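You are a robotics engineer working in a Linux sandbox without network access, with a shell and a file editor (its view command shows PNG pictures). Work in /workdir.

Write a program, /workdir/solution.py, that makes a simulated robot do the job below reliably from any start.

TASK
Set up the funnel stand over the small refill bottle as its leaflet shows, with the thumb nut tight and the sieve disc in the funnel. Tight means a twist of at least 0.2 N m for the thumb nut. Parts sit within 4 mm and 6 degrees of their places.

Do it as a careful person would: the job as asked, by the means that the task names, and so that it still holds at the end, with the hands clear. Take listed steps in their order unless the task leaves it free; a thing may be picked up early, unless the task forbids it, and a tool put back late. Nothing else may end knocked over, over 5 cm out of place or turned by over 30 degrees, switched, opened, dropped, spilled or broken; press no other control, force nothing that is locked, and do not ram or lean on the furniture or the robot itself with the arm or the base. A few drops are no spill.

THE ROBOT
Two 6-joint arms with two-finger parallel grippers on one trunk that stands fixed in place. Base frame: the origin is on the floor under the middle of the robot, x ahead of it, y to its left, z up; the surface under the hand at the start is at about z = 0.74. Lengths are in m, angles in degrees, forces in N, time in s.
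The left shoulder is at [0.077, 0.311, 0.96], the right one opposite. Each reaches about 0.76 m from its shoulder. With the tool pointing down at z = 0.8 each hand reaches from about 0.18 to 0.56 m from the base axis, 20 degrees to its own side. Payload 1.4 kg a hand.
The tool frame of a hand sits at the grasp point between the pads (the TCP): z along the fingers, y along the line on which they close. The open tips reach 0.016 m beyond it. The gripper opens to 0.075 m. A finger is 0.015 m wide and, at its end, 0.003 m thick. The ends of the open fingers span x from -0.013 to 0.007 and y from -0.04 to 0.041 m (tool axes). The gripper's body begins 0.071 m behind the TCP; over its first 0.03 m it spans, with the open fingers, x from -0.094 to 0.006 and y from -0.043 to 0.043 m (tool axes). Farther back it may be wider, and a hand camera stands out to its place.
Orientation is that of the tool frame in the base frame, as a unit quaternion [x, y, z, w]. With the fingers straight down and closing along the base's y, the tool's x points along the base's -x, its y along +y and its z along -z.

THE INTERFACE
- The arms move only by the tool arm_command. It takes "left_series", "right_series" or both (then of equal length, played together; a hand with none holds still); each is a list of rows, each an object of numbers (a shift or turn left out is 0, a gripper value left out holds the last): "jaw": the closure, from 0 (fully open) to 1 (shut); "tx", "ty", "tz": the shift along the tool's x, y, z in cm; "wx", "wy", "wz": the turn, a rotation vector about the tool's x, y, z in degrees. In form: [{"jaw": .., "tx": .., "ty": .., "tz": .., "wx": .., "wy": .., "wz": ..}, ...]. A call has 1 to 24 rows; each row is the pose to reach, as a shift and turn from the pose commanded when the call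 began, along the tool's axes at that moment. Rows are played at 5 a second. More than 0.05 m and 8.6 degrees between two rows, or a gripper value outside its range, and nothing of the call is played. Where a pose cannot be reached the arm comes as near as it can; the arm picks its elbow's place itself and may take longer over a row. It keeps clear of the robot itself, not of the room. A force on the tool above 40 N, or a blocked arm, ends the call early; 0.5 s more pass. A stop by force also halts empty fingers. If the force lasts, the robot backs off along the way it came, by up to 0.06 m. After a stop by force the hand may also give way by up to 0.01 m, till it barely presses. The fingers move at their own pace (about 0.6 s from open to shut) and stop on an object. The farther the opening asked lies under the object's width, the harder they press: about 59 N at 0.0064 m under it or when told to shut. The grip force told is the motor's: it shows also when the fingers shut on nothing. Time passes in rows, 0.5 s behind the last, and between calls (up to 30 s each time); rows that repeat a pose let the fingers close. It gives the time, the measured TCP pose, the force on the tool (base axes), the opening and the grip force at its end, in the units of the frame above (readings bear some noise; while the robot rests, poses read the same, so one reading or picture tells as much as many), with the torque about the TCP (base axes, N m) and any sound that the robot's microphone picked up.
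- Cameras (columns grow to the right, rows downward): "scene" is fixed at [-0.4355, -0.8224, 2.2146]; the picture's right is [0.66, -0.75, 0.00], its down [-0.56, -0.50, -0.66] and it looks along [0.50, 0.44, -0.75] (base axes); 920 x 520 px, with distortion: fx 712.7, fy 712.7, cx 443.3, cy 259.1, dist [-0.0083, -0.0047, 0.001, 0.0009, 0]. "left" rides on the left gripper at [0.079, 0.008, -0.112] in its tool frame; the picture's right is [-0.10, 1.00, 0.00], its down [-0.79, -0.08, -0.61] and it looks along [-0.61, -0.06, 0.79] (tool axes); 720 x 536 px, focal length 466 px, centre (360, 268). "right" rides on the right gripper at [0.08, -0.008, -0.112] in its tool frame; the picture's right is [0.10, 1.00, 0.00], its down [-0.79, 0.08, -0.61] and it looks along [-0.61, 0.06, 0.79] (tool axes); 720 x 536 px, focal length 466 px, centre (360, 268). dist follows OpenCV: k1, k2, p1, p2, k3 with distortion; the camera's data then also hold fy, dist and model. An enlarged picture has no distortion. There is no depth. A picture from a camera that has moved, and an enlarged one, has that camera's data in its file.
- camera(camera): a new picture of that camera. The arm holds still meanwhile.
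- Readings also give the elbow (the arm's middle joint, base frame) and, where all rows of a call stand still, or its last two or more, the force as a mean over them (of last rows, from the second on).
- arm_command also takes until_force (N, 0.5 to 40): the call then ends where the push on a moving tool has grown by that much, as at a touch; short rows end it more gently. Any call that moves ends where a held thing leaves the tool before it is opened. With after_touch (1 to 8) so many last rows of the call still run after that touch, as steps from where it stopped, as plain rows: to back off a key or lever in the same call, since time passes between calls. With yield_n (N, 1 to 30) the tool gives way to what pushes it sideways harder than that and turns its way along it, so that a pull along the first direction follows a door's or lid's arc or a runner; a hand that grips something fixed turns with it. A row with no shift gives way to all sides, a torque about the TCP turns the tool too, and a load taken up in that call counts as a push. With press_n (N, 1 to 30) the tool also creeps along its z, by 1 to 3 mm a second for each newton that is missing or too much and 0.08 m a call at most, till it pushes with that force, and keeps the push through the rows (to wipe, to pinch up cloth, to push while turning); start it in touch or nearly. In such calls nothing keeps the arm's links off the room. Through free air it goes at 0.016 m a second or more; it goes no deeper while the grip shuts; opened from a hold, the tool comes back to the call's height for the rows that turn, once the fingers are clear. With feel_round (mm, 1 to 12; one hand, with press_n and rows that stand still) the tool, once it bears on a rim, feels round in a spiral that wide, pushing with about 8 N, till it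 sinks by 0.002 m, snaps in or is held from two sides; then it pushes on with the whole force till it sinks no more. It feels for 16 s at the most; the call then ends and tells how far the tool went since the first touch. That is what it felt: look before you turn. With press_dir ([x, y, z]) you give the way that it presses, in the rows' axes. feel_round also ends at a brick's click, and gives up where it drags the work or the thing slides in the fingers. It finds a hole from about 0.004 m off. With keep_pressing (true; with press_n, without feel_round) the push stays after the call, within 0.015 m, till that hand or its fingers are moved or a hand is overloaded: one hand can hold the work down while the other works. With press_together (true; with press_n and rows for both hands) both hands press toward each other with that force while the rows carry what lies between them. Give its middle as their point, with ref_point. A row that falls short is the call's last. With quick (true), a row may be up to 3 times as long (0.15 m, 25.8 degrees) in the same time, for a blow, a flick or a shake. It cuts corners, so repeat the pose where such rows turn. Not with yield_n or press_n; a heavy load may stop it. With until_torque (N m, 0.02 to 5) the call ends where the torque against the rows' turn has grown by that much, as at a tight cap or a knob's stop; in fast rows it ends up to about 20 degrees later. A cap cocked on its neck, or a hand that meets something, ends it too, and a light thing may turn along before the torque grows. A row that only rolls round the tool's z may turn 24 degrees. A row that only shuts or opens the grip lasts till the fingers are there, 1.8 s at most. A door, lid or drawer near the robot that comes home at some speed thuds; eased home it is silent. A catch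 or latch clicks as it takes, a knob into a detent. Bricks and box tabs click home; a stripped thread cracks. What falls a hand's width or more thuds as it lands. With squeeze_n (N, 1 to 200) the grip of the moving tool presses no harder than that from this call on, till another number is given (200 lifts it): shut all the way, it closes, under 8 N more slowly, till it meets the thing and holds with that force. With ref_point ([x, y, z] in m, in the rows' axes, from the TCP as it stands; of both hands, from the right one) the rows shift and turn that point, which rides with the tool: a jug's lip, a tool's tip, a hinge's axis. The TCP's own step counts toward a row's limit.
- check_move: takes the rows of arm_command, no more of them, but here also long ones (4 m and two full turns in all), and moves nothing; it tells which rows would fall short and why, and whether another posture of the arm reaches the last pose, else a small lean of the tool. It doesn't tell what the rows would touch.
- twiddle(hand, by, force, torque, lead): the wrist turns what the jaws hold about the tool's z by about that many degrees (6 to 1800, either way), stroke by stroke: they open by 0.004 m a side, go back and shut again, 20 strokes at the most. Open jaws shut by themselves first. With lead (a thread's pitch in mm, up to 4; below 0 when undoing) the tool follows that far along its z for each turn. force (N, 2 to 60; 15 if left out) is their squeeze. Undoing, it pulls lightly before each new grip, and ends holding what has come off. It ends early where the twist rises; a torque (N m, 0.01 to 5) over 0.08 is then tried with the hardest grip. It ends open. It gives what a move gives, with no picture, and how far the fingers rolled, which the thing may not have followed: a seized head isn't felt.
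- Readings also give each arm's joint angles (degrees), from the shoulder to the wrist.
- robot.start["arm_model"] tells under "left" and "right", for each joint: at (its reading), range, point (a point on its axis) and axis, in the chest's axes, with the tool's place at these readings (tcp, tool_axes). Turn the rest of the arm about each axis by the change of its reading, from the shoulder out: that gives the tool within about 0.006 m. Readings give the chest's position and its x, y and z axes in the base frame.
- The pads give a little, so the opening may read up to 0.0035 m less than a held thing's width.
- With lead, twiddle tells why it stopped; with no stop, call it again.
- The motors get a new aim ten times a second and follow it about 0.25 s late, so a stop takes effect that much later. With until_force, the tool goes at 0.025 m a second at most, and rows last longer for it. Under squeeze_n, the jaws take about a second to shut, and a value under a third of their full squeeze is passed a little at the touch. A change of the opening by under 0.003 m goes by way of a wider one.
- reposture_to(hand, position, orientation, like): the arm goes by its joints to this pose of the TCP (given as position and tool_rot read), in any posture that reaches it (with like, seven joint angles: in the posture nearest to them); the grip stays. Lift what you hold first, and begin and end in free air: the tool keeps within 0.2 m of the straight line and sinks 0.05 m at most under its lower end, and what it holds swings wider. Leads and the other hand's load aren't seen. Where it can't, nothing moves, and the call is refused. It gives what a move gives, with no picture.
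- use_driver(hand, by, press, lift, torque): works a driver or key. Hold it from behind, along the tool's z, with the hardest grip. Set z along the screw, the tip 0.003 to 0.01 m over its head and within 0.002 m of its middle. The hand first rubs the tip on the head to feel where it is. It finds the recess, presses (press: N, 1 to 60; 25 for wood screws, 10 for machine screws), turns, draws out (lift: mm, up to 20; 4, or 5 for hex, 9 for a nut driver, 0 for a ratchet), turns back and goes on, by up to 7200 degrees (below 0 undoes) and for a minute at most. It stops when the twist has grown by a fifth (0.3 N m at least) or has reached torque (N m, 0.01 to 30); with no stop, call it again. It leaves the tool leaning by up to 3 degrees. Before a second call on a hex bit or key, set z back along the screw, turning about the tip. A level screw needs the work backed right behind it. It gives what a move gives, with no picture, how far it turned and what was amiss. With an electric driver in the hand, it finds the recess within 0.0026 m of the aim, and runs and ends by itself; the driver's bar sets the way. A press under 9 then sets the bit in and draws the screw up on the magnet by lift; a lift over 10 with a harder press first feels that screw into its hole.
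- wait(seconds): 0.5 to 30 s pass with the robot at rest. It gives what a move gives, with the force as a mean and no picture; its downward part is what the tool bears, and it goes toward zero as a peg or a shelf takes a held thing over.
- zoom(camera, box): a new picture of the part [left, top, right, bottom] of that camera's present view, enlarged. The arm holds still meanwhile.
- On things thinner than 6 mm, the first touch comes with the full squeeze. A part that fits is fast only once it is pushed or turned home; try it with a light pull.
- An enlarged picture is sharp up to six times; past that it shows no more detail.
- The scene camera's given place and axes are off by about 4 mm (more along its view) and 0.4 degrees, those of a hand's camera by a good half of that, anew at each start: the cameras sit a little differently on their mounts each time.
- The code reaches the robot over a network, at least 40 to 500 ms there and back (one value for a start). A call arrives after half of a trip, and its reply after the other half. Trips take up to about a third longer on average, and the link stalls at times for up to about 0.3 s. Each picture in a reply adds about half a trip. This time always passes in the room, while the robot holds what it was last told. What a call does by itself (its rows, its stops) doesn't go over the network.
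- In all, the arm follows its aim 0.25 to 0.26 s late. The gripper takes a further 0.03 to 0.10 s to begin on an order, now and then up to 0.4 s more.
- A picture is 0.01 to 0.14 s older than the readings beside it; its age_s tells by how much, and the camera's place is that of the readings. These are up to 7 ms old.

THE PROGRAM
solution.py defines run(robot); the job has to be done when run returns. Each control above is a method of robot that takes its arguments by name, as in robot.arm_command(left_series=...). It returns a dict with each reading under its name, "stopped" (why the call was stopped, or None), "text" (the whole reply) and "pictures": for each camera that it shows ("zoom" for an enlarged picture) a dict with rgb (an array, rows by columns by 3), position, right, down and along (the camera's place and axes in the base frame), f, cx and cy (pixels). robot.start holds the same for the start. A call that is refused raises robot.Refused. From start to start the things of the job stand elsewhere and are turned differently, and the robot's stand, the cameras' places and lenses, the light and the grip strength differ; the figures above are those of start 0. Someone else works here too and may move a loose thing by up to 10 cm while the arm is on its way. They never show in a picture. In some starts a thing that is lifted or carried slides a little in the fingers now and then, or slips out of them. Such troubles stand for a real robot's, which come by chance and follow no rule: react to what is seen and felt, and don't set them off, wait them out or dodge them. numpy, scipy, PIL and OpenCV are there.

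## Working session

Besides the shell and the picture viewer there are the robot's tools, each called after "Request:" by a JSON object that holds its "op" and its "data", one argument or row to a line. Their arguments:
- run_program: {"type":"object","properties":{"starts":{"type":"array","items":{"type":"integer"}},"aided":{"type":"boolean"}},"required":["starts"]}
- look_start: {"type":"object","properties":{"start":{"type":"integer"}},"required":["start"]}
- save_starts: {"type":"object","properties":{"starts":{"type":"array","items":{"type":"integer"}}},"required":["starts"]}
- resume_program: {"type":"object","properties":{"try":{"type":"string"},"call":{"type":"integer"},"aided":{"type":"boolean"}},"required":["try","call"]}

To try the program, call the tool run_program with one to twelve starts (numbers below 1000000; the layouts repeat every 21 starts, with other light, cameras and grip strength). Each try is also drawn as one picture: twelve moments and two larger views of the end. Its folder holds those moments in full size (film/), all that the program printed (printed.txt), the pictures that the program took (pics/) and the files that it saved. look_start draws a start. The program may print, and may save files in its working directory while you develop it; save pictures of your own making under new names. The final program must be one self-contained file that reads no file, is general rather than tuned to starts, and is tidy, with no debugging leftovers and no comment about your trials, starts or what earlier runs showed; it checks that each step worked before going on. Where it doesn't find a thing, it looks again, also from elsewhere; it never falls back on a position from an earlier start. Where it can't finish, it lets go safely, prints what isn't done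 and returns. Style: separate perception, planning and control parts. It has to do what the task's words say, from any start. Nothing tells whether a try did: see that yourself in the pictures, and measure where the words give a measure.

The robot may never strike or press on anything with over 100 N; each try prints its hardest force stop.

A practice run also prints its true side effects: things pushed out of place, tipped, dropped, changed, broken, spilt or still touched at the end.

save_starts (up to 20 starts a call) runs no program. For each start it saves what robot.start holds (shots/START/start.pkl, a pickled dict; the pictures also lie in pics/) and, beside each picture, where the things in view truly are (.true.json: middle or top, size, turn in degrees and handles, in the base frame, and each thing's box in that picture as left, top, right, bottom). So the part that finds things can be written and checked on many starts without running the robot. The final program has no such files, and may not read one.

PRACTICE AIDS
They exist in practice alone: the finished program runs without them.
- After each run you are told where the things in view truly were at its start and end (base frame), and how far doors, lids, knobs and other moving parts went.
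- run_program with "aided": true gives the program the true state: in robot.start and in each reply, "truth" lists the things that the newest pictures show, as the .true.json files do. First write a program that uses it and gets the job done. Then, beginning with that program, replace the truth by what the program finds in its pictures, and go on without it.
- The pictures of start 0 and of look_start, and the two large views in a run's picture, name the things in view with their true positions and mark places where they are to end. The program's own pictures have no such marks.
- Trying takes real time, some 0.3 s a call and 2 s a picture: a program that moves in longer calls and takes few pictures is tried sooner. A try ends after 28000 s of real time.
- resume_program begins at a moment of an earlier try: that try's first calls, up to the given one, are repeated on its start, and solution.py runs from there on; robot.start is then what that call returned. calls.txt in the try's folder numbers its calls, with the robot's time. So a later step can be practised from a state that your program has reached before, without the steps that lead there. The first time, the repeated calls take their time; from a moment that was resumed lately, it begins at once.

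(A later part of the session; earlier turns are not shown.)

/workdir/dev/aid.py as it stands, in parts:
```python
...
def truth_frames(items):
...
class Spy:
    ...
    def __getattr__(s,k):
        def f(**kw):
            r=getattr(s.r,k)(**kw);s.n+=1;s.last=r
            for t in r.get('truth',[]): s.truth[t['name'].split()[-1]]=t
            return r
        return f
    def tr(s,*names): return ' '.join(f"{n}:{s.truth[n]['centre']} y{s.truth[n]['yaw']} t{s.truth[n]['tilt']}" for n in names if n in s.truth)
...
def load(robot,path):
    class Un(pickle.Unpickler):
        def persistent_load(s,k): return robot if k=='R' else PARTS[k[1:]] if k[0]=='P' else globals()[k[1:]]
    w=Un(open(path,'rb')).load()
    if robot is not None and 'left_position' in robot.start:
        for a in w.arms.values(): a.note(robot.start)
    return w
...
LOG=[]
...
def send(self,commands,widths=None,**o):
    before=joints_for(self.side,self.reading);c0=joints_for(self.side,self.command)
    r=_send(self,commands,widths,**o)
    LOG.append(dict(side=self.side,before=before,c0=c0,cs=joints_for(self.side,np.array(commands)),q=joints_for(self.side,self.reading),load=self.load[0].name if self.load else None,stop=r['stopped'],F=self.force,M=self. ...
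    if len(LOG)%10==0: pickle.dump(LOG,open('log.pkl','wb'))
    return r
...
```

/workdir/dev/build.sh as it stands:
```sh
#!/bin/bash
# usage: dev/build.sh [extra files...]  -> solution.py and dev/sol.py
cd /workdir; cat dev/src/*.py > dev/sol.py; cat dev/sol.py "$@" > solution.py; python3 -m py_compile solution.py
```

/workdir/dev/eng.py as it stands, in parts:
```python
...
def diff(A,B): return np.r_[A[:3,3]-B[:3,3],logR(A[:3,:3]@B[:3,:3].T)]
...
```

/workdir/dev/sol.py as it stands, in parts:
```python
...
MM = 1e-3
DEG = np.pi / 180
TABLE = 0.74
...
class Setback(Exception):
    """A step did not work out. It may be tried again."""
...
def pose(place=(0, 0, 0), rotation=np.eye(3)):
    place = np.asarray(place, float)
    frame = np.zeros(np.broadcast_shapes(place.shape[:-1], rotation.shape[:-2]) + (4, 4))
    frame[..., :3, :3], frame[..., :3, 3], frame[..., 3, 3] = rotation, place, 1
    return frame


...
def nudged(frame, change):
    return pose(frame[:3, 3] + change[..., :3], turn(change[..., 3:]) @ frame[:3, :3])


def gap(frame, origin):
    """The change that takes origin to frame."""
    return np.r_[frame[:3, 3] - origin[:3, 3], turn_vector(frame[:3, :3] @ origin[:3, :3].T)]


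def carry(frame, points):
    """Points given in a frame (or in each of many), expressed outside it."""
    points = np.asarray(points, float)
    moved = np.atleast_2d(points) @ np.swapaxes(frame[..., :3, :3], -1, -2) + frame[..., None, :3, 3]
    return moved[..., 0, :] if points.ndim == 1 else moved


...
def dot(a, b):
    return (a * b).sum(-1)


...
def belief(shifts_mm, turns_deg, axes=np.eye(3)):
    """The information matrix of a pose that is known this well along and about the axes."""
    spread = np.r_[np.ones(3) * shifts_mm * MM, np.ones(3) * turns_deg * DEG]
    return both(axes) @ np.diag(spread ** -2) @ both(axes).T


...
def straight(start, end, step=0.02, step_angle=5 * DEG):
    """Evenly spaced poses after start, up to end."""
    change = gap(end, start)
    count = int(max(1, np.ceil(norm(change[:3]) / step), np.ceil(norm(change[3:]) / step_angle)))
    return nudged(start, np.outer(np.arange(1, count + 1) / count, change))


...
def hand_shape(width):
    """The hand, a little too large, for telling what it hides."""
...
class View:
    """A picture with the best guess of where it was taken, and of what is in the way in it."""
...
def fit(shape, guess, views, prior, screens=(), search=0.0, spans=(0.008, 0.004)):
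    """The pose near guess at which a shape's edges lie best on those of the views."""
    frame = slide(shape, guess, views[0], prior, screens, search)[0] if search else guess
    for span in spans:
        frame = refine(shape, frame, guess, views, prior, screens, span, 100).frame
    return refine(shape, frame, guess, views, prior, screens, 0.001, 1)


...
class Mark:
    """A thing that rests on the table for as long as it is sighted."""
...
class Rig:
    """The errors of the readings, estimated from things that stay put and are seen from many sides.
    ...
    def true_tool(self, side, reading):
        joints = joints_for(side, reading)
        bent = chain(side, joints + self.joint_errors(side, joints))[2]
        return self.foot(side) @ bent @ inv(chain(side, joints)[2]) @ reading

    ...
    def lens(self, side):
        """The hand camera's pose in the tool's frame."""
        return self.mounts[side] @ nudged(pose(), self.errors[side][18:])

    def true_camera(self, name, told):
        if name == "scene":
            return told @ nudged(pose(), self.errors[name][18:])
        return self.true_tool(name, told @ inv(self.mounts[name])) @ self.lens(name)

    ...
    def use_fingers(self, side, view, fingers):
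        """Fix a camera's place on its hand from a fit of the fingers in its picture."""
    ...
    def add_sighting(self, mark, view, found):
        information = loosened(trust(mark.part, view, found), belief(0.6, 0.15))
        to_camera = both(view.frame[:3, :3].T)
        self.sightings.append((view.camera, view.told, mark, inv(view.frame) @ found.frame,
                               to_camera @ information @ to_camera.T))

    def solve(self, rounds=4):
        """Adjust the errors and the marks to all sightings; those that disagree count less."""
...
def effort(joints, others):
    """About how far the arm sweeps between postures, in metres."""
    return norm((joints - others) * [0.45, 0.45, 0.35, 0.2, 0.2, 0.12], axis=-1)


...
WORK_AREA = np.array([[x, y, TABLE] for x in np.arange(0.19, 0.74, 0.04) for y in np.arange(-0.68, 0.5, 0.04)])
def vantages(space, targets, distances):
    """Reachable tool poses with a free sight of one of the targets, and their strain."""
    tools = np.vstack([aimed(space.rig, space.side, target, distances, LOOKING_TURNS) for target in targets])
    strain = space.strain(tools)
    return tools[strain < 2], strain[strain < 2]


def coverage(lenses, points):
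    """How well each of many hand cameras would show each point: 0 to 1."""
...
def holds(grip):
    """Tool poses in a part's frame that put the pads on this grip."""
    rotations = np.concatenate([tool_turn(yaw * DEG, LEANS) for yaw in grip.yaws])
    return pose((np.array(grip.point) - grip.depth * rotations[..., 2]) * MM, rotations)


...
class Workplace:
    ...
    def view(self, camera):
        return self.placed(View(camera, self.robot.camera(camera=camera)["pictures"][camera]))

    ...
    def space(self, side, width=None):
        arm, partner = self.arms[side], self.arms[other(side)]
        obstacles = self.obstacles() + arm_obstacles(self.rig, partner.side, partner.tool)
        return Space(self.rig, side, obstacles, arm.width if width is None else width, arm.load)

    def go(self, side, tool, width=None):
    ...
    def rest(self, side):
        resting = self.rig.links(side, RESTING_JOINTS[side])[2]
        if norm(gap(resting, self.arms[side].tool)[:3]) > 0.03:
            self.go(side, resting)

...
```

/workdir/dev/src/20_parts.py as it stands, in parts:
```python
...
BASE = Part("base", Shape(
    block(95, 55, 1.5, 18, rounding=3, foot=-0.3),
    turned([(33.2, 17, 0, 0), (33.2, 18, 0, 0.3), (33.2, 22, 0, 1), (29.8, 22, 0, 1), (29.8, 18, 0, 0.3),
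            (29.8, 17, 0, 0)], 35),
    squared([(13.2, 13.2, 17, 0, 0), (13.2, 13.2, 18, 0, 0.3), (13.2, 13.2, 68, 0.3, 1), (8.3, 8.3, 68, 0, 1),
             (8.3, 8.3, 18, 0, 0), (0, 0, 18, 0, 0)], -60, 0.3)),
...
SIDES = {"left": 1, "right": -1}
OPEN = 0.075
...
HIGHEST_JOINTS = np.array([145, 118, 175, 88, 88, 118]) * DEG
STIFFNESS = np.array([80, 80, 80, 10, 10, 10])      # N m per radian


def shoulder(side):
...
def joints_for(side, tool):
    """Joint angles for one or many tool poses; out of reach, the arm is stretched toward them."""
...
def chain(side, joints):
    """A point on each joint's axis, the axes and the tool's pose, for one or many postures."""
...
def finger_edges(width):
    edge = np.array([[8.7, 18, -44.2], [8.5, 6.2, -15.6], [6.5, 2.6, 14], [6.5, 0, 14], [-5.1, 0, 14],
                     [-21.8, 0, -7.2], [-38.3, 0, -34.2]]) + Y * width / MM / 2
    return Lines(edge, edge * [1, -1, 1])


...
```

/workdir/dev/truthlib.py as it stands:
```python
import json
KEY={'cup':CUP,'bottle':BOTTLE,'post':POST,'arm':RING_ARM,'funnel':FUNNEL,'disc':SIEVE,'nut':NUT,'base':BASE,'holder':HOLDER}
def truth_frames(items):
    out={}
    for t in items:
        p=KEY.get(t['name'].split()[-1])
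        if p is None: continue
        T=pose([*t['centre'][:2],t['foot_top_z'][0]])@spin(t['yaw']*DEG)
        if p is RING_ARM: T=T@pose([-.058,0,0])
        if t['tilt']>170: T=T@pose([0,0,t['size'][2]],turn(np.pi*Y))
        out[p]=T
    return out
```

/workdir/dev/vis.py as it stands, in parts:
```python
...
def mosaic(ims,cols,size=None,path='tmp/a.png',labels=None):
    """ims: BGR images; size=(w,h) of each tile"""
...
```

```bash
cd /workdir && python - <<'EOF'
import json
L=json.load(open('layouts.json'))
for k,v in L.items():
    s=''
    for n in ('base','leaflet','holder','post','arm','funnel'):
        t=[t for t in v.values() if t['name'].endswith(n)]
        s+=f" {n[:4]} "+(f"{t[0]['centre'][0]:.2f},{t[0]['centre'][1]:5.2f} {t[0]['yaw']:5.0f}" if t else ' '*16)
    print(k.rjust(2),s)
print(set(t['name'] for v in L.values() for t in v.values()))
print([t for t in L['0'].values() if 'leaf' in t['name']],[t for t in L['20'].values() if 'leaf' in t['name']])
EOF
cat dev/exp012.py
```

```text
 0  base 0.52,-0.10   -90 leaf                  hold 0.55, 0.14   -66 post 0.57, 0.10   -66 arm 0.32, 0.05  -179 funn 0.43, 0.21   -97
 1  base 0.47, 0.00   -90 leaf                  hold 0.51, 0.30   -83 post 0.51, 0.25   -83 arm 0.29, 0.17  -111 funn 0.36, 0.25    73
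 2  base 0.52,-0.10   -90 leaf                  hold 0.51, 0.13   -70 post 0.53, 0.08   -70 arm 0.32, 0.03   125 funn 0.54, 0.30   -61
 3  base                  leaf                  hold                  post 0.63, 0.01   -93 arm 0.50, 0.08    79 funn 0.52, 0.21  -115
 4  base 0.51,-0.16  -135 leaf 0.72,-0.32  -134 hold                  post 0.66, 0.02  -155 arm 0.40, 0.00  -144 funn 0.47, 0.05   -84
 5  base 0.52,-0.10   -90 leaf                  hold 0.58, 0.20   -71 post 0.59, 0.15   -71 arm 0.35, 0.15  -104 funn 0.64,-0.13   148
 6  base 0.57,-0.05   -90 leaf                  hold 0.64, 0.17   -53 post 0.67, 0.13   -53 arm 0.49, 0.24   105 funn 0.45, 0.29    28
 7  base 0.47,-0.05   -90 leaf                  hold 0.54, 0.20   -69 post 0.55, 0.15   -69 arm 0.31, 0.19    78 funn 0.57,-0.04   -15
 8  base 0.47,-0.05   -90 leaf 0.68,-0.12   -93 hold 0.53, 0.22   -73 post 0.54, 0.18   -73 arm 0.31, 0.23   175 funn 0.50, 0.10  -172
 9  base 0.47,-0.15   -90 leaf 0.69,-0.25   -92 hold 0.50, 0.15  -110 post 0.48, 0.10  -110 arm 0.27, 0.03    43 funn 0.53, 0.04    87
10  base 0.47, 0.05   -90 leaf                  hold 0.52, 0.32   -93 post 0.52, 0.27   -93 arm 0.30, 0.23   163 funn 0.34, 0.28  -110
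11  base 0.47,-0.10   -90 leaf                  hold                  post 0.56, 0.10   -99 arm 0.26, 0.14  -141 funn 0.40, 0.24   -72
12  base 0.52,-0.10   -90 leaf 0.75,-0.15   -79 hold 0.51, 0.22  -109 post 0.49, 0.17  -109 arm 0.30, 0.13    78 funn 0.57, 0.22   -42
13  base                  leaf                  hold                  post 0.70, 0.02  -118 arm 0.52, 0.17    29 funn 0.48, 0.01   -66
14  base 0.47, 0.00   -90 leaf                  hold 0.52, 0.30   -85 post 0.53, 0.25   -85 arm 0.26, 0.22   165 funn 0.39, 0.22   116
15  base 0.52,-0.05   -90 leaf                  hold 0.56, 0.21   -90 post 0.56, 0.16   -90 arm 0.42, 0.24    87 funn 0.48, 0.26     8
16  base 0.52, 0.10   -90 leaf                  hold 0.51, 0.41  -119 post 0.49, 0.36  -119 arm 0.36, 0.29   110 funn 0.37, 0.22   -51
17  base                  leaf                  hold                  post 0.54, 0.11  -114 arm 0.39, 0.23  -111 funn 0.39, 0.27   145
18  base 0.47,-0.05   -90 leaf                  hold 0.52, 0.21   -81 post 0.53, 0.16   -81 arm 0.29, 0.07   132 funn 0.31, 0.20     0
19  base 0.47,-0.05   -90 leaf                  hold 0.55, 0.17  -107 post 0.54, 0.12  -107 arm 0.28, 0.17   127 funn 0.39, 0.25   -50
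20  base 0.47,-0.05   -90 leaf                  hold 0.56, 0.20   -82 post 0.56, 0.15   -82 arm 0.39, 0.22    54 funn 0.57, 0.33  -146
{'funnel stand base', 'ring arm', 'thumb nut', 'funnel holder', 'sieve disc', 'square post', 'small refill bottle', 'drip cup', 'small orange funnel', 'funnel stand leaflet'}
[] []


import pickle,time
np.set_printoptions(precision=2,suppress=True,linewidth=200)
def run(robot):
    views={n:View(n,p) for n,p in robot.start['pictures'].items()}
    rig=Rig({s:read_tool(robot.start,s) for s in SIDES},views)
    arms={s:Arm(robot,rig,s) for s in SIDES};log=[]
    for s,a in arms.items():
        rig.use_fingers(s,views[s],fit(finger_edges(a.width),a.reading,[views[s]],belief(3,.3),search=.006))
    unknown=[Obstacle([brick(1000,1000,0,945,1170)]),Obstacle([brick(500,1000,0,1010,1130)])]
    def space(s):
        o='left' if s=='right' else 'right'
        return Space(rig,s,SURROUNDINGS+unknown+arm_obstacles(rig,o,arms[o].tool))
    def go(s,T):
        t=time.time();r=space(s).route(arms[s].tool,T)
        if r is None: print('no route');return False
        t=time.time()-t;arms[s].travel(r);print(s,len(r),round(t,2),T[:3,3],gap(T,arms[s].tool)*[1e3,1e3,1e3,57,57,57],(rig.joints(s,T)/DEG).round());return True
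    def shoot(s):
        p=robot.camera(camera=s)['pictures'][s];log.append((s,p,{k:(a.reading,a.width) for k,a in arms.items()}))
    home={s:chain(s,RESTING_JOINTS[s])[2] for s in SIDES}
    for s in SIDES: go(s,home[s])
    shoot('scene');seen=np.zeros(len(WORK_AREA))
    for s,g in SIDES.items():
        t=time.time()
        tools,strain=vantages(space(s),[[x,y*g,TABLE] for x in (.3,.5) for y in (0,.2,.42)],[.36,.46])
        cov=coverage(tools@rig.lens(s),WORK_AREA)*(WORK_AREA[:,1]*g>-0.1);print(len(tools),time.time()-t)
        for k in range(3):
            i=(np.maximum(cov-seen,0).sum(1)-10*strain-20*effort(rig.joints(s,tools),rig.joints(s,arms[s].tool))).argmax()
            if go(s,tools[i]): shoot(s);seen=np.maximum(seen,cov[i]);print(seen.mean(),(seen>.5).mean())
        go(s,home[s])
    pickle.dump(({k:v for k,v in robot.start.items()},log),open('log.pkl','wb'))
```

```bash
cd /workdir && cat > dev/src/60_control.py <<'EOF'


# ======================================================================================
# Control: moving an arm to true poses
# ======================================================================================

def read_tool(reply, side):
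    return pose(reply[side + "_position"], Rotation.from_quat(reply[side + "_tool_rot"]).as_matrix())


@dataclass
class Load:
    part: Part
    grip: Grip
    frame: np.ndarray       # the part's pose in the tool's frame


class Arm:
    """One arm. Rows count from the last commanded pose, so that is tracked, as is its lead over the tool."""

    def __init__(self, robot, rig, side):
        self.robot, self.rig, self.side = robot, rig, side
        self.note(robot.start)
        self.command, self.lead = self.reading, np.zeros(6)
        self.load = None

    def note(self, reply):
        side = self.side
        self.reading = read_tool(reply, side)
        self.width, self.torque = reply[side + "_grip_width"], np.array(reply[side + "_wrist_torque"])

    @property
    def tool(self):
        return self.rig.true_tool(self.side, self.reading)

    @property
    def held(self):
        """The pose of the part in the hand."""
        return self.tool @ self.load.frame

    def commands_for(self, tools, push):
        """Commands for true poses, allowing for friction; push is a force for the held part's foot to exert."""
        joints = self.rig.joints(self.side, np.asarray(tools))
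        moves = np.diff(joints, axis=0, prepend=joints_for(self.side, self.reading)[None]) / (0.15 * DEG)
        drags = list(itertools.accumulate(moves, lambda drag, move: np.clip(drag + move, -1, 1), initial=0))
        offsets = FRICTION * drags[1:]
        if push is not None:
            points, axes, reading = chain(self.side, joints)
            foot = (reading @ self.load.frame)[:, None, :3, 3]
            offsets += dot(np.cross(axes, foot - points), np.reshape(push, (-1, 1, 3))) / STIFFNESS
        return [nudged(reading, self.lead) for reading in chain(self.side, joints + offsets)[2]]

    def rows(self, commands):
        steps = (gap(inv(self.command) @ command, pose()) for command in commands)
        return [dict(zip(("tx", "ty", "tz", "wx", "wy", "wz"), np.r_[step[:3] * 100, step[3:] / DEG].tolist()))
                for step in steps]

    def send(self, commands, width=None, **options):
        """Play up to 24 commanded poses. Returns why the arm stopped early, or None."""
        rows = self.rows(commands)
        if width is not None:
            rows[0]["jaw"] = float(np.clip(1 - width / OPEN, 0, 1))
        try:
            reply = self.robot.arm_command(**{self.side + "_series": rows}, **options)
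        except self.robot.Refused as refusal:
            raise Setback(f"the {self.side} arm refused a move ({refusal})")
        self.note(reply)
        stopped = reply["stopped"] or ("out of reach" if "out of reach" in reply["text"] else None)
        self.command = self.reading if stopped else commands[-1]
        return stopped

    def follow(self, tools, width=None, push=None, **options):
        """Go through true poses. Returns why the arm stopped early, or None."""
        commands, last = [], self.command
        for command in self.commands_for(tools, push):
            commands.extend(straight(last, command, 0.04, 8.4 * DEG))
            last = command
        for first in range(0, len(commands), 24):
            stopped = self.send(commands[first:first + 24], width, **options)
            if stopped:
                return stopped
        return None

    def miss(self, goal):
        """From the tool to a goal, measured at the foot of what it holds."""
        held = self.load.frame if self.load else pose()
        return gap(goal @ held, self.tool @ held)

    def learn(self, goal, gain=0.6):
        """Add to the command's lead what the tool, in free air, is off its goal."""
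        limit = np.r_[[0.025] * 3, [3 * DEG] * 3]
        self.lead = np.clip(self.lead + gain * gap(goal, self.tool), -limit, limit)

    def travel(self, tools, width=None):
        """Go through free air."""
        stopped = self.follow(tools, width)
        miss = gap(tools[-1], self.tool)
        if stopped or norm(miss[:3]) > 0.025 or norm(miss[3:]) > 4 * DEG:
            self.command, self.lead = self.reading, np.zeros(6)
            raise Setback(f"the {self.side} arm did not get through ({stopped or 'it fell short'})")
        self.learn(tools[-1])

    def line(self, goal, step=0.015):
        self.travel(straight(self.tool, goal, step))

    def settle(self, goal, within=1.2 * MM, tries=5):
        """Work against sag and friction until the tool is at its goal."""
        for _ in range(tries):
            if norm(self.miss(goal)[:3]) < within:
                break
            self.travel([goal])

    def grip(self, width, squeeze=200):
        return self.send([self.command] * 3, width, squeeze_n=squeeze)
EOF
python - <<'EOF'
p='/workdir/dev/src/20_parts.py';s=open(p).read()
s=s.replace('''# N m per radian
''','''# N m per radian
FRICTION = np.array([0.12, 0.36, 0.28, 0.26, 0.16, 0.15]) * DEG     # how far a moving joint trails its aim
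''')
open(p,'w').write(s)
p='/workdir/dev/aid.py';s=open(p).read()
s=s.replace("load=self.load[0].name if self.load else None,stop=r['stopped'],F=self.force,M=self.torque,t=r['time']","load=self.load.part.name if self.load else None,stop=r,M=self.torque,t=self.robot.last['time']")
s=s.replace('''            return r
        return f''','''            odd=[l for l in r['text'].split('\\n') if l.strip() and not l.startswith(('left_','right_','chest','time')) and 'allow a turn' not in l]
            if odd and k in('arm_command','wait','reposture_to'): print('   TEXT',s.n,odd)
            return r
        return f''')
open(p,'w').write(s)
EOF
cat > dev/exp026.py <<'EOF'
def run(robot):
    robot=Spy(robot);w=Workplace(robot);rig=w.rig;views=[];ex={}
    _tr=Arm.travel
    def tr(self,tools,width=None):
        _tr(self,tools,width);ex.setdefault(self.side,[]).append(np.r_[gap(tools[-1],self.tool)*U,self.lead*U])
    Arm.travel=tr
    def look(s):
        v=w.view(s);views.append((v.camera,v.told,v.focal,v.centre,v.rgb,{k:(a.reading,a.width) for k,a in w.arms.items()}));return v
    for s,a in w.arms.items():
        v=w.first_views[s];rig.use_fingers(s,v,fit(finger_edges(a.width),a.reading,[v],belief(3,.3),search=.006))
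    for s in SIDES: w.rest(s)
    look('scene');seen=np.zeros(len(WORK_AREA))
    for s,g in SIDES.items():
        tools,strain=vantages(w.space(s),[[x,y*g,TABLE] for x in (.3,.5) for y in (0,.2,.42)],[.36,.46])
        cov=coverage(tools@rig.lens(s),WORK_AREA)*(WORK_AREA[:,1]*g>-0.1)
        for k in range(3):
            i=(np.maximum(cov-seen,0).sum(1)-10*strain-20*effort(rig.joints(s,tools),rig.joints(s,w.arms[s].tool))).argmax()
            w.go(s,tools[i],0.);look(s);seen=np.maximum(seen,cov[i])
        w.rest(s)
    W=truth_frames(robot.truth.values());m=Mark(BASE,W[BASE].copy())
    for s in SIDES:
        tools,strain=vantages(w.space(s),[W[BASE][:3,3]+.02*Z],[.28,.36,.44]);q=rig.joints(s,tools)
        steep=coverage(tools@rig.lens(s),W[BASE][None,:3,3])[:,0];ok=(steep>.85)&(strain<1);tools,q=tools[ok],q[ok];far=np.full(len(q),9.);print(s,len(q))
        for k in range(4 if len(q) else 0):
            i=far.argmax() if k else effort(q,rig.joints(s,w.arms[s].tool)).argmin()
            far=np.minimum(far,norm((q-q[i])*[2,1,1,1,1,.6],axis=1))
            w.go(s,tools[i]);v=look(s);B=m.frame
            f=fit(BASE.shape,B,[v],belief(30,6),search=.06 if k==0 else .02);f=fit(BASE.shape,f.frame,[v],belief(10,2))
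            if f.score>.5: rig.add_sighting(m,v,f);rig.solve()
            else: print('bad',f.score)
        w.rest(s)
    for s in SIDES: print(s,'miss rms',np.sqrt((np.array(ex[s])[:,:6]**2).mean(0)),'lead',np.array(ex[s])[:,6:9].mean(0))
    pickle.dump(dict(views=views,errors=rig.errors,mounts=rig.mounts,base=m.frame,truth=robot.truth,start={k:v for k,v in robot.start.items()},ex=ex),open('survey.pkl','wb'));pickle.dump(LOG,open('log.pkl','wb'))
EOF
dev/build.sh dev/aid.py dev/exp026.py
```

```text
(no output)
```

Request:
{"op": "run_program", "data": {
  "starts": [45,46,48,55,59,58],
  "aided": true
}}

```text
start 45: the program ran to its end; ended at 117 s after 45 calls; force stops 0; side effects: none; picture: runs/026_start45/film.png
truly, at the start (base frame, m): drip cup middle [0.403, -0.156, 0.749], turned 159.0 degrees; small refill bottle middle [0.427, -0.366, 0.802], turned 73.0 degrees; square post middle [0.628, 0.014, 0.849], turned -93.0 degrees; ring arm middle [0.496, 0.077, 0.746], turned 79.0 degrees; small orange funnel middle [0.518, 0.21, 0.779], turned -115.0 degrees; sieve disc middle [0.508, -0.342, 0.755], turned 70.0 degrees; thumb nut middle [0.591, -0.379, 0.747], turned -56.0 degrees
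truly, at the end (base frame, m): drip cup middle [0.403, -0.156, 0.749], turned 159.0 degrees; small refill bottle middle [0.427, -0.366, 0.802], turned 73.0 degrees; square post middle [0.628, 0.014, 0.849], turned -93.0 degrees; ring arm middle [0.496, 0.077, 0.746], turned 79.0 degrees; small orange funnel middle [0.518, 0.21, 0.779], turned -115.0 degrees; sieve disc middle [0.508, -0.342, 0.755], turned 70.0 degrees; thumb nut middle [0.591, -0.379, 0.747], turned -56.0 degrees
left 7
right 39
left miss rms [1.19 0.88 1.69 0.22 0.39 0.17] lead [ 0.16  0.31 -0.27]
right miss rms [0.73 1.11 1.61 0.19 0.27 0.19] lead [-0.01 -0.12  0.64]

start 46: the program ran to its end; ended at 125 s after 45 calls; force stops 0; side effects: none; picture: runs/026_start46/film.png
truly, at the start (base frame, m): drip cup middle [0.311, -0.178, 0.749], turned 148.0 degrees; small refill bottle middle [0.206, -0.448, 0.802], turned 176.0 degrees; square post middle [0.655, 0.021, 0.849], turned -155.0 degrees; ring arm middle [0.403, 0.004, 0.746], turned -144.0 degrees; small orange funnel middle [0.465, 0.055, 0.779], turned -84.0 degrees; sieve disc middle [0.424, -0.298, 0.755], turned -3.0 degrees; thumb nut middle [0.616, -0.18, 0.747], turned 38.0 degrees; funnel stand base middle [0.509, -0.155, 0.774], turned -135.0 degrees
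truly, at the end (base frame, m): drip cup middle [0.311, -0.178, 0.749], turned 148.0 degrees; small refill bottle middle [0.206, -0.448, 0.802], turned 176.0 degrees; square post middle [0.655, 0.021, 0.849], turned -155.0 degrees; ring arm middle [0.403, 0.004, 0.746], turned -144.0 degrees; small orange funnel middle [0.465, 0.055, 0.779], turned -84.0 degrees; sieve disc middle [0.424, -0.298, 0.755], turned -3.0 degrees; thumb nut middle [0.616, -0.18, 0.747], turned 38.0 degrees
left 24
right 49
left miss rms [1.76 1.06 1.33 0.29 0.19 0.13] lead [0.46 0.12 0.66]
right miss rms [0.9  1.23 1.63 0.24 0.27 0.18] lead [0.17 0.07 0.3 ]

start 48: the program ran to its end; ended at 125 s after 47 calls; force stops 0; side effects: none; picture: runs/026_start48/film.png
truly, at the start (base frame, m): drip cup middle [0.477, -0.298, 0.749], turned 65.0 degrees; small refill bottle middle [0.367, -0.161, 0.802], turned 109.0 degrees; square post middle [0.67, 0.131, 0.849], turned -53.0 degrees; ring arm middle [0.487, 0.244, 0.746], turned 105.0 degrees; small orange funnel middle [0.45, 0.288, 0.791], turned 28.0 degrees; sieve disc middle [0.63, -0.248, 0.755], turned -23.0 degrees; thumb nut middle [0.506, 0.101, 0.747], turned 28.0 degrees
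truly, at the end (base frame, m): drip cup middle [0.477, -0.298, 0.749], turned 65.0 degrees; small refill bottle middle [0.367, -0.161, 0.802], turned 109.0 degrees; square post middle [0.67, 0.131, 0.849], turned -53.0 degrees; ring arm middle [0.487, 0.244, 0.746], turned 105.0 degrees; small orange funnel middle [0.45, 0.288, 0.791], turned 28.0 degrees; sieve disc middle [0.63, -0.248, 0.755], turned -23.0 degrees; thumb nut middle [0.506, 0.101, 0.747], turned 28.0 degrees
left 26
right 35
left miss rms [1.21 1.05 1.64 0.28 0.34 0.19] lead [ 0.01 -0.22  0.56]
right miss rms [0.68 0.71 1.67 0.23 0.34 0.2 ] lead [ 0.31 -0.02  0.78]

start 55: the program ran to its end; ended at 129 s after 45 calls; force stops 0; side effects: none; picture: runs/026_start55/film.png
truly, at the start (base frame, m): drip cup middle [0.397, -0.289, 0.749], turned -87.0 degrees; small refill bottle middle [0.312, -0.379, 0.802], turned 45.0 degrees; square post middle [0.697, 0.018, 0.849], turned -118.0 degrees; ring arm middle [0.515, 0.166, 0.746], turned 29.0 degrees; small orange funnel middle [0.479, 0.009, 0.779], turned -66.0 degrees; sieve disc middle [0.293, -0.17, 0.755], turned 111.0 degrees; thumb nut middle [0.393, -0.138, 0.747], turned -147.0 degrees
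truly, at the end (base frame, m): drip cup middle [0.397, -0.289, 0.749], turned -87.0 degrees; small refill bottle middle [0.312, -0.379, 0.802], turned 45.0 degrees; square post middle [0.697, 0.018, 0.849], turned -118.0 degrees; ring arm middle [0.515, 0.166, 0.746], turned 29.0 degrees; small orange funnel middle [0.479, 0.009, 0.779], turned -66.0 degrees; sieve disc middle [0.293, -0.17, 0.755], turned 111.0 degrees; thumb nut middle [0.393, -0.138, 0.747], turned -147.0 degrees
left 24
right 39
left miss rms [0.8  0.56 1.16 0.23 0.27 0.15] lead [0.11 0.12 0.63]
right miss rms [0.93 0.53 1.22 0.24 0.25 0.09] lead [0.42 0.21 0.14]

start 59: the program ran to its end; ended at 133 s after 46 calls; force stops 0; side effects: none; picture: runs/026_start59/film.png
truly, at the start (base frame, m): drip cup middle [0.568, -0.39, 0.749], turned 96.0 degrees; small refill bottle middle [0.48, -0.235, 0.802], turned -115.0 degrees; square post middle [0.536, 0.114, 0.849], turned -114.0 degrees; ring arm middle [0.393, 0.234, 0.746], turned -111.0 degrees; small orange funnel middle [0.39, 0.265, 0.779], turned 145.0 degrees; sieve disc middle [0.297, -0.334, 0.755], turned 57.0 degrees; thumb nut middle [0.374, -0.054, 0.747], turned -124.0 degrees; funnel stand base middle [0.47, -0.05, 0.774], turned -90.0 degrees; funnel holder middle [0.556, 0.16, 0.78], turned -114.0 degrees
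truly, at the end (base frame, m): drip cup middle [0.568, -0.39, 0.749], turned 96.0 degrees; small refill bottle middle [0.48, -0.235, 0.802], turned -115.0 degrees; square post middle [0.536, 0.114, 0.849], turned -114.0 degrees; ring arm middle [0.393, 0.234, 0.746], turned -111.0 degrees; small orange funnel middle [0.39, 0.265, 0.779], turned 145.0 degrees; sieve disc middle [0.297, -0.334, 0.755], turned 57.0 degrees; thumb nut middle [0.374, -0.054, 0.747], turned -124.0 degrees
left 37
right 42
left miss rms [0.95 0.52 1.3  0.2  0.27 0.2 ] lead [ 0.22 -0.06  1.19]
right miss rms [0.66 0.87 0.95 0.2  0.29 0.18] lead [0.07 0.19 0.  ]

start 58: the program ran to its end; ended at 140 s after 46 calls; force stops 0; side effects: none; picture: runs/026_start58/film.png
truly, at the start (base frame, m): drip cup middle [0.517, -0.199, 0.749], turned 113.0 degrees; small refill bottle middle [0.526, -0.052, 0.802], turned 111.0 degrees; square post middle [0.49, 0.365, 0.849], turned -119.0 degrees; ring arm middle [0.364, 0.289, 0.746], turned 110.0 degrees; small orange funnel middle [0.368, 0.218, 0.779], turned -51.0 degrees; sieve disc middle [0.393, -0.116, 0.755], turned 172.0 degrees; thumb nut middle [0.364, 0.127, 0.747], turned -66.0 degrees; funnel stand base middle [0.52, 0.1, 0.774], turned -90.0 degrees; funnel holder middle [0.514, 0.409, 0.78], turned -119.0 degrees
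truly, at the end (base frame, m): drip cup middle [0.517, -0.199, 0.749], turned 113.0 degrees; small refill bottle middle [0.526, -0.052, 0.802], turned 111.0 degrees; square post middle [0.49, 0.365, 0.849], turned -119.0 degrees; ring arm middle [0.364, 0.289, 0.746], turned 110.0 degrees; small orange funnel middle [0.368, 0.218, 0.779], turned -51.0 degrees; sieve disc middle [0.393, -0.116, 0.755], turned 172.0 degrees; thumb nut middle [0.364, 0.127, 0.747], turned -66.0 degrees; funnel holder middle [0.514, 0.409, 0.78], turned -119.0 degrees
left 41
right 29
left miss rms [0.91 0.94 1.48 0.14 0.13 0.09] lead [-0.23  0.05  0.02]
right miss rms [1.1  0.57 1.24 0.25 0.14 0.21] lead [ 0.43 -0.15  0.78]
```

Request:
{"op": "run_program", "data": {
  "starts": [42,43,44,47,49,50,51,52,53],
  "aided": true
}}

```text
start 42: the program ran to its end; ended at 125 s after 47 calls; force stops 0; side effects: none; picture: runs/027_start42/film.png
truly, at the start (base frame, m): drip cup middle [0.567, -0.464, 0.749], turned -38.0 degrees; small refill bottle middle [0.524, -0.285, 0.802], turned 33.0 degrees; square post middle [0.573, 0.097, 0.849], turned -66.0 degrees; ring arm middle [0.319, 0.047, 0.746], turned -179.0 degrees; small orange funnel middle [0.433, 0.21, 0.779], turned -97.0 degrees; sieve disc middle [0.292, -0.236, 0.755], turned -166.0 degrees; thumb nut middle [0.37, 0.231, 0.747], turned -61.0 degrees; funnel stand base middle [0.52, -0.1, 0.774], turned -90.0 degrees; funnel holder middle [0.553, 0.142, 0.78], turned -66.0 degrees
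truly, at the end (base frame, m): drip cup middle [0.567, -0.464, 0.749], turned -38.0 degrees; small refill bottle middle [0.524, -0.285, 0.802], turned 33.0 degrees; square post middle [0.573, 0.097, 0.849], turned -66.0 degrees; ring arm middle [0.319, 0.047, 0.746], turned -179.0 degrees; small orange funnel middle [0.433, 0.21, 0.779], turned -97.0 degrees; sieve disc middle [0.292, -0.236, 0.755], turned -166.0 degrees; thumb nut middle [0.37, 0.231, 0.747], turned -61.0 degrees
left 29
right 36
left miss rms [1.11 0.73 1.93 0.24 0.26 0.17] lead [0.21 0.2  0.37]
right miss rms [1.07 0.83 0.68 0.21 0.37 0.12] lead [-0.22 -0.13  0.02]

start 43: the program ran to its end; ended at 143 s after 46 calls; force stops 0; side effects: none; picture: runs/027_start43/film.png
truly, at the start (base frame, m): drip cup middle [0.292, 0.0, 0.749], turned 112.0 degrees; small refill bottle middle [0.27, -0.125, 0.802], turned 117.0 degrees; square post middle [0.512, 0.251, 0.849], turned -83.0 degrees; ring arm middle [0.294, 0.173, 0.746], turned -111.0 degrees; small orange funnel middle [0.364, 0.249, 0.779], turned 73.0 degrees; sieve disc middle [0.406, -0.206, 0.755], turned -53.0 degrees; thumb nut middle [0.597, 0.166, 0.747], turned -99.0 degrees; funnel holder middle [0.506, 0.3, 0.78], turned -83.0 degrees; funnel stand base middle [0.47, 0.0, 0.774], turned -90.0 degrees
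truly, at the end (base frame, m): drip cup middle [0.292, 0.0, 0.749], turned 112.0 degrees; small refill bottle middle [0.27, -0.125, 0.802], turned 117.0 degrees; square post middle [0.512, 0.251, 0.849], turned -83.0 degrees; ring arm middle [0.294, 0.173, 0.746], turned -111.0 degrees; small orange funnel middle [0.364, 0.249, 0.779], turned 73.0 degrees; sieve disc middle [0.406, -0.206, 0.755], turned -53.0 degrees; thumb nut middle [0.597, 0.166, 0.747], turned -99.0 degrees; funnel holder middle [0.506, 0.3, 0.78], turned -83.0 degrees
left 36
right 40
left miss rms [1.45 0.86 1.51 0.24 0.22 0.1 ] lead [0.65 0.04 0.63]
right miss rms [1.12 1.29 1.31 0.22 0.24 0.18] lead [0.51 0.45 0.91]

start 44: the program ran to its end; ended at 120 s after 44 calls; force stops 0; side effects: none; picture: runs/027_start44/film.png
truly, at the start (base frame, m): drip cup middle [0.393, -0.144, 0.749], turned -53.0 degrees; small refill bottle middle [0.349, -0.263, 0.802], turned 73.0 degrees; square post middle [0.53, 0.082, 0.849], turned -70.0 degrees; ring arm middle [0.324, 0.032, 0.746], turned 125.0 degrees; small orange funnel middle [0.535, 0.296, 0.779], turned -61.0 degrees; sieve disc middle [0.542, -0.33, 0.755], turned -127.0 degrees; thumb nut middle [0.372, 0.227, 0.747], turned 24.0 degrees; funnel holder middle [0.513, 0.129, 0.78], turned -70.0 degrees; funnel stand base middle [0.52, -0.1, 0.774], turned -90.0 degrees
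truly, at the end (base frame, m): drip cup middle [0.393, -0.144, 0.749], turned -53.0 degrees; small refill bottle middle [0.349, -0.263, 0.802], turned 73.0 degrees; square post middle [0.53, 0.082, 0.849], turned -70.0 degrees; ring arm middle [0.324, 0.032, 0.746], turned 125.0 degrees; small orange funnel middle [0.535, 0.296, 0.779], turned -61.0 degrees; sieve disc middle [0.542, -0.33, 0.755], turned -127.0 degrees; thumb nut middle [0.372, 0.227, 0.747], turned 24.0 degrees
left 32
right 41
left miss rms [1.22 0.85 1.   0.2  0.22 0.24] lead [ 0.09 -0.12  0.84]
right miss rms [1.03 0.49 1.77 0.23 0.3  0.16] lead [-0.02  0.21  0.45]

start 47: the program ran to its end; ended at 147 s after 48 calls; force stops 0; side effects: none; picture: runs/027_start47/film.png
truly, at the start (base frame, m): drip cup middle [0.413, -0.241, 0.749], turned -73.0 degrees; small refill bottle middle [0.327, -0.138, 0.802], turned -178.0 degrees; square post middle [0.593, 0.15, 0.849], turned -71.0 degrees; ring arm middle [0.35, 0.149, 0.746], turned -104.0 degrees; small orange funnel middle [0.637, -0.127, 0.779], turned 148.0 degrees; sieve disc middle [0.523, -0.405, 0.755], turned 180.0 degrees; thumb nut middle [0.379, -0.008, 0.747], turned 145.0 degrees; funnel stand base middle [0.52, -0.1, 0.774], turned -90.0 degrees; funnel holder middle [0.576, 0.197, 0.78], turned -71.0 degrees
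truly, at the end (base frame, m): drip cup middle [0.413, -0.241, 0.749], turned -73.0 degrees; small refill bottle middle [0.327, -0.138, 0.802], turned -178.0 degrees; square post middle [0.593, 0.15, 0.849], turned -71.0 degrees; ring arm middle [0.35, 0.149, 0.746], turned -104.0 degrees; small orange funnel middle [0.637, -0.127, 0.779], turned 148.0 degrees; sieve disc middle [0.523, -0.405, 0.755], turned 180.0 degrees; thumb nut middle [0.379, -0.008, 0.747], turned 145.0 degrees
left 29
right 38
left miss rms [0.71 0.89 1.63 0.28 0.25 0.19] lead [-0.03  0.2   0.11]
right miss rms [0.6  0.47 0.67 0.27 0.2  0.08] lead [0.12 0.16 0.21]

start 49: the program ran to its end; ended at 139 s after 47 calls; force stops 0; side effects: none; picture: runs/027_start49/film.png
truly, at the start (base frame, m): drip cup middle [0.312, -0.021, 0.749], turned -117.0 degrees; small refill bottle middle [0.349, -0.147, 0.802], turned 163.0 degrees; square post middle [0.553, 0.151, 0.849], turned -69.0 degrees; ring arm middle [0.306, 0.188, 0.746], turned 78.0 degrees; small orange funnel middle [0.575, -0.043, 0.779], turned -15.0 degrees; sieve disc middle [0.49, -0.375, 0.755], turned 71.0 degrees; thumb nut middle [0.346, -0.245, 0.747], turned 113.0 degrees; funnel stand base middle [0.47, -0.05, 0.774], turned -90.0 degrees; funnel holder middle [0.535, 0.197, 0.78], turned -69.0 degrees
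truly, at the end (base frame, m): drip cup middle [0.312, -0.021, 0.749], turned -117.0 degrees; small refill bottle middle [0.349, -0.147, 0.802], turned 163.0 degrees; square post middle [0.553, 0.151, 0.849], turned -69.0 degrees; ring arm middle [0.306, 0.188, 0.746], turned 78.0 degrees; small orange funnel middle [0.575, -0.043, 0.779], turned -15.0 degrees; sieve disc middle [0.49, -0.375, 0.755], turned 71.0 degrees; thumb nut middle [0.346, -0.245, 0.747], turned 113.0 degrees; funnel holder middle [0.535, 0.197, 0.78], turned -69.0 degrees
left 37
right 42
left miss rms [1.24 1.02 1.5  0.25 0.25 0.17] lead [ 0.47  0.35 -0.26]
right miss rms [0.81 1.01 2.06 0.25 0.13 0.13] lead [0.45 0.31 0.05]

start 50: the program ran to its end; ended at 139 s after 47 calls; force stops 0; side effects: none; picture: runs/027_start50/film.png
truly, at the start (base frame, m): drip cup middle [0.274, -0.074, 0.749], turned 165.0 degrees; small refill bottle middle [0.412, -0.298, 0.802], turned 21.0 degrees; square post middle [0.541, 0.176, 0.849], turned -73.0 degrees; ring arm middle [0.307, 0.23, 0.746], turned 175.0 degrees; small orange funnel middle [0.504, 0.105, 0.779], turned -172.0 degrees; sieve disc middle [0.366, -0.064, 0.755], turned 9.0 degrees; thumb nut middle [0.3, 0.116, 0.747], turned -37.0 degrees; funnel holder middle [0.526, 0.224, 0.78], turned -73.0 degrees; funnel stand base middle [0.47, -0.05, 0.774], turned -90.0 degrees; funnel stand leaflet middle [0.683, -0.122, 0.873], turned -93.0 degrees
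truly, at the end (base frame, m): drip cup middle [0.274, -0.074, 0.749], turned 165.0 degrees; small refill bottle middle [0.412, -0.298, 0.802], turned 21.0 degrees; ring arm middle [0.307, 0.23, 0.746], turned 175.0 degrees; small orange funnel middle [0.504, 0.105, 0.779], turned -172.0 degrees; sieve disc middle [0.366, -0.064, 0.755], turned 9.0 degrees; thumb nut middle [0.3, 0.116, 0.747], turned -37.0 degrees; funnel holder middle [0.526, 0.224, 0.78], turned -73.0 degrees
left 37
right 37
left miss rms [0.72 0.71 1.41 0.26 0.38 0.2 ] lead [ 0.17 -0.35 -0.1 ]
right miss rms [0.63 0.64 0.84 0.23 0.24 0.12] lead [ 0.09 -0.09 -0.01]

start 51: the program ran to its end; ended at 143 s after 46 calls; force stops 0; side effects: none; picture: runs/027_start51/film.png
truly, at the start (base frame, m): drip cup middle [0.35, -0.338, 0.749], turned -128.0 degrees; small refill bottle middle [0.509, -0.589, 0.802], turned 44.0 degrees; square post middle [0.484, 0.104, 0.849], turned -110.0 degrees; ring arm middle [0.269, 0.025, 0.746], turned 43.0 degrees; small orange funnel middle [0.525, 0.038, 0.779], turned 87.0 degrees; sieve disc middle [0.508, -0.437, 0.755], turned 2.0 degrees; thumb nut middle [0.332, -0.086, 0.747], turned -23.0 degrees; funnel stand base middle [0.47, -0.15, 0.774], turned -90.0 degrees; funnel holder middle [0.501, 0.151, 0.78], turned -110.0 degrees; funnel stand leaflet middle [0.695, -0.254, 0.873], turned -92.0 degrees
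truly, at the end (base frame, m): drip cup middle [0.35, -0.338, 0.749], turned -128.0 degrees; small refill bottle middle [0.509, -0.589, 0.802], turned 44.0 degrees; square post middle [0.484, 0.104, 0.849], turned -110.0 degrees; ring arm middle [0.269, 0.025, 0.746], turned 43.0 degrees; small orange funnel middle [0.525, 0.038, 0.779], turned 87.0 degrees; sieve disc middle [0.508, -0.437, 0.755], turned 2.0 degrees; thumb nut middle [0.332, -0.086, 0.747], turned -23.0 degrees; funnel stand base middle [0.47, -0.15, 0.774], turned -90.0 degrees; funnel holder middle [0.501, 0.151, 0.78], turned -110.0 degrees
left 32
right 45
left miss rms [1.39 1.27 0.86 0.28 0.36 0.14] lead [ 0.1  -0.58  1.25]
right miss rms [0.89 0.82 1.3  0.34 0.2  0.18] lead [0.63 0.07 0.84]

start 52: the program ran to its end; ended at 144 s after 46 calls; force stops 0; side effects: none; picture: runs/027_start52/film.png
truly, at the start (base frame, m): drip cup middle [0.562, -0.18, 0.749], turned 90.0 degrees; small refill bottle middle [0.291, -0.162, 0.802], turned -168.0 degrees; square post middle [0.516, 0.271, 0.849], turned -93.0 degrees; ring arm middle [0.302, 0.23, 0.746], turned 163.0 degrees; small orange funnel middle [0.339, 0.28, 0.779], turned -110.0 degrees; sieve disc middle [0.378, -0.143, 0.755], turned -79.0 degrees; thumb nut middle [0.336, 0.107, 0.747], turned 6.0 degrees; funnel holder middle [0.519, 0.321, 0.78], turned -93.0 degrees; funnel stand base middle [0.47, 0.05, 0.774], turned -90.0 degrees
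truly, at the end (base frame, m): drip cup middle [0.562, -0.18, 0.749], turned 90.0 degrees; small refill bottle middle [0.291, -0.162, 0.802], turned -168.0 degrees; square post middle [0.516, 0.271, 0.849], turned -93.0 degrees; ring arm middle [0.302, 0.23, 0.746], turned 163.0 degrees; small orange funnel middle [0.339, 0.28, 0.779], turned -110.0 degrees; sieve disc middle [0.378, -0.143, 0.755], turned -79.0 degrees; thumb nut middle [0.336, 0.107, 0.747], turned 6.0 degrees; funnel holder middle [0.519, 0.321, 0.78], turned -93.0 degrees
left 41
right 41
left miss rms [0.48 0.64 1.36 0.26 0.24 0.21] lead [ 0.14 -0.37  0.52]
right miss rms [0.65 0.78 1.31 0.23 0.23 0.19] lead [ 0.41 -0.13  0.65]

start 53: the program ran to its end; ended at 125 s after 45 calls; force stops 0; side effects: none; picture: runs/027_start53/film.png
truly, at the start (base frame, m): drip cup middle [0.35, -0.09, 0.749], turned 167.0 degrees; small refill bottle middle [0.569, -0.264, 0.802], turned -44.0 degrees; square post middle [0.564, 0.1, 0.849], turned -99.0 degrees; ring arm middle [0.259, 0.145, 0.746], turned -141.0 degrees; small orange funnel middle [0.4, 0.241, 0.779], turned -72.0 degrees; sieve disc middle [0.397, -0.512, 0.755], turned 51.0 degrees; thumb nut middle [0.326, -0.26, 0.747], turned 41.0 degrees; funnel stand base middle [0.47, -0.1, 0.774], turned -90.0 degrees; funnel holder middle [0.572, 0.149, 0.78], turned -99.0 degrees
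truly, at the end (base frame, m): drip cup middle [0.35, -0.09, 0.749], turned 167.0 degrees; small refill bottle middle [0.569, -0.264, 0.802], turned -44.0 degrees; square post middle [0.564, 0.1, 0.849], turned -99.0 degrees; ring arm middle [0.259, 0.145, 0.746], turned -141.0 degrees; small orange funnel middle [0.4, 0.241, 0.779], turned -72.0 degrees; sieve disc middle [0.397, -0.512, 0.755], turned 51.0 degrees
left 31
right 44
left miss rms [1.1  0.95 1.23 0.27 0.23 0.15] lead [0.01 0.31 0.74]
right miss rms [0.51 1.56 1.73 0.2  0.33 0.15] lead [-0.15 -0.24  0.62]
```

```bash
cd /workdir
cat > dev/data.py <<'EOF'
import sys,glob,pickle,json,time
sys.path.insert(0,'/workdir/dev')
from sol import *
from vis import *
exec(open('/workdir/dev/truthlib.py').read())
np.set_printoptions(precision=2,suppress=True,linewidth=200)
U=np.array([1e3,1e3,1e3,1/DEG,1/DEG,1/DEG])
def surveys(pat='*'):
    for f in sorted(glob.glob(f'/workdir/runs/02[6-8]_start{pat}/survey.pkl'),key=lambda f:int(f.split('start')[1].split('/')[0])):
        d=pickle.load(open(f,'rb'));st=d['start'];d['n']=int(f.split('start')[1].split('/')[0])
        rig=Rig({s:read_tool(st,s) for s in SIDES},{n:View(n,p) for n,p in st['pictures'].items()});rig.errors=d['errors'];d['rig']=rig
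        vs=[]
        for cam,told,focal,centre,rgb,arms in d['views']:
            v=View(cam,dict(right=told[:3,0],down=told[:3,1],along=told[:3,2],position=told[:3,3],f=focal[0],fy=focal[1],cx=centre[0]+.5,cy=centre[1]+.5,rgb=rgb))
            v.frame=rig.true_camera(cam,told);v.screens=[(hand_shape(w),rig.true_tool(s,r)) for s,(r,w) in arms.items()];v.arms=arms;vs.append(v)
        d['vs']=vs;W=truth_frames(d['truth'].values());D=d['base']@inv(W[BASE]);d['D']=D;d['W']={p:D@T for p,T in W.items()}
        yield d
EOF
cat > tmp/t20.py <<'EOF'
import sys;sys.path.insert(0,'dev')
from data import *
for d in surveys():
    t=d['truth'];l=t.get('leaflet');b=t['base'];B=truth_frames([b])[BASE]
    print(d['n'],d['n']%21,len(t),'base',b['centre'][:2],b['yaw'],'leaf',l and (l['centre'],l['yaw'],l['size'],carry(inv(B),l['centre'])), 'gauge',gap(d['base'],B)*U)
d=next(surveys('55'));mosaic([v.rgb[:,:,::-1] for v in d['vs']],5,(380,283))
EOF
python tmp/t20.py
```

```text
42 0 10 base [0.52, -0.1] -90.0 leaf ([0.772, -0.026, 0.873], -92.0, [0.42, 0.193, 0.265], array([-0.07,  0.25,  0.13])) gauge [-13.24  -2.7    0.     0.     0.    -0.17]
43 1 10 base [0.47, 0.0] -90.0 leaf ([0.723, -0.091, 0.873], -92.0, [0.42, 0.193, 0.265], array([0.09, 0.25, 0.13])) gauge [ 6.91 -1.44  0.    0.    0.   -0.27]
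44 2 10 base [0.52, -0.1] -90.0 leaf ([0.742, 0.006, 0.873], -93.0, [0.42, 0.193, 0.265], array([-0.11,  0.22,  0.13])) gauge [-0.19  3.5   0.    0.    0.    0.23]
45 3 10 base [0.57, -0.2] -90.0 leaf ([0.832, -0.284, 0.873], -91.0, [0.42, 0.193, 0.265], array([0.08, 0.26, 0.13])) gauge [-1.61 -0.93  0.    0.    0.   -0.05]
46 4 10 base [0.509, -0.155] -135.0 leaf ([0.722, -0.323, 0.873], -134.0, [0.42, 0.193, 0.265], array([-0.03,  0.27,  0.13])) gauge [-7.32  2.7   0.    0.    0.    0.66]
47 5 10 base [0.52, -0.1] -90.0 leaf ([0.79, -0.078, 0.873], -90.0, [0.42, 0.193, 0.265], array([-0.02,  0.27,  0.13])) gauge [-1.62 -0.59  0.    0.    0.   -0.32]
48 6 10 base [0.57, -0.05] -90.0 leaf ([0.845, -0.056, 0.873], -90.0, [0.42, 0.193, 0.265], array([0.01, 0.28, 0.13])) gauge [-16.17  -1.76   0.     0.     0.     0.13]
49 7 10 base [0.47, -0.05] -90.0 leaf ([0.737, -0.067, 0.873], -91.0, [0.42, 0.193, 0.265], array([0.02, 0.27, 0.13])) gauge [-0.96 -2.54  0.    0.    0.   -0.26]
50 8 10 base [0.47, -0.05] -90.0 leaf ([0.683, -0.122, 0.873], -93.0, [0.42, 0.193, 0.265], array([0.07, 0.21, 0.13])) gauge [-6.83 -3.19  0.    0.    0.    0.11]
51 9 10 base [0.47, -0.15] -90.0 leaf ([0.695, -0.254, 0.873], -92.0, [0.42, 0.193, 0.265], array([0.1 , 0.22, 0.13])) gauge [ 1.32 -0.    0.    0.    0.   -0.04]
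52 10 10 base [0.47, 0.05] -90.0 leaf ([0.712, 0.021, 0.873], -91.0, [0.42, 0.193, 0.265], array([0.03, 0.24, 0.13])) gauge [2.06 1.41 0.   0.   0.   0.04]
53 11 10 base [0.47, -0.1] -90.0 leaf ([0.746, -0.086, 0.873], -89.0, [0.42, 0.193, 0.265], array([-0.01,  0.28,  0.13])) gauge [13.23 -1.82  0.    0.    0.   -0.44]
55 13 10 base [0.509, -0.155] -135.0 leaf ([0.699, -0.345, 0.873], -135.0, [0.42, 0.193, 0.265], array([0.  , 0.27, 0.13])) gauge [ 3.17 -4.01  0.    0.    0.   -0.52]
58 16 10 base [0.52, 0.1] -90.0 leaf ([0.789, 0.1, 0.873], -90.0, [0.42, 0.193, 0.265], array([0.  , 0.27, 0.13])) gauge [-1.26  4.02  0.    0.    0.    0.31]
59 17 10 base [0.47, -0.05] -90.0 leaf ([0.739, -0.05, 0.873], -90.0, [0.42, 0.193, 0.265], array([0.  , 0.27, 0.13])) gauge [-7.08 -3.71  0.    0.    0.   -0.56]
```

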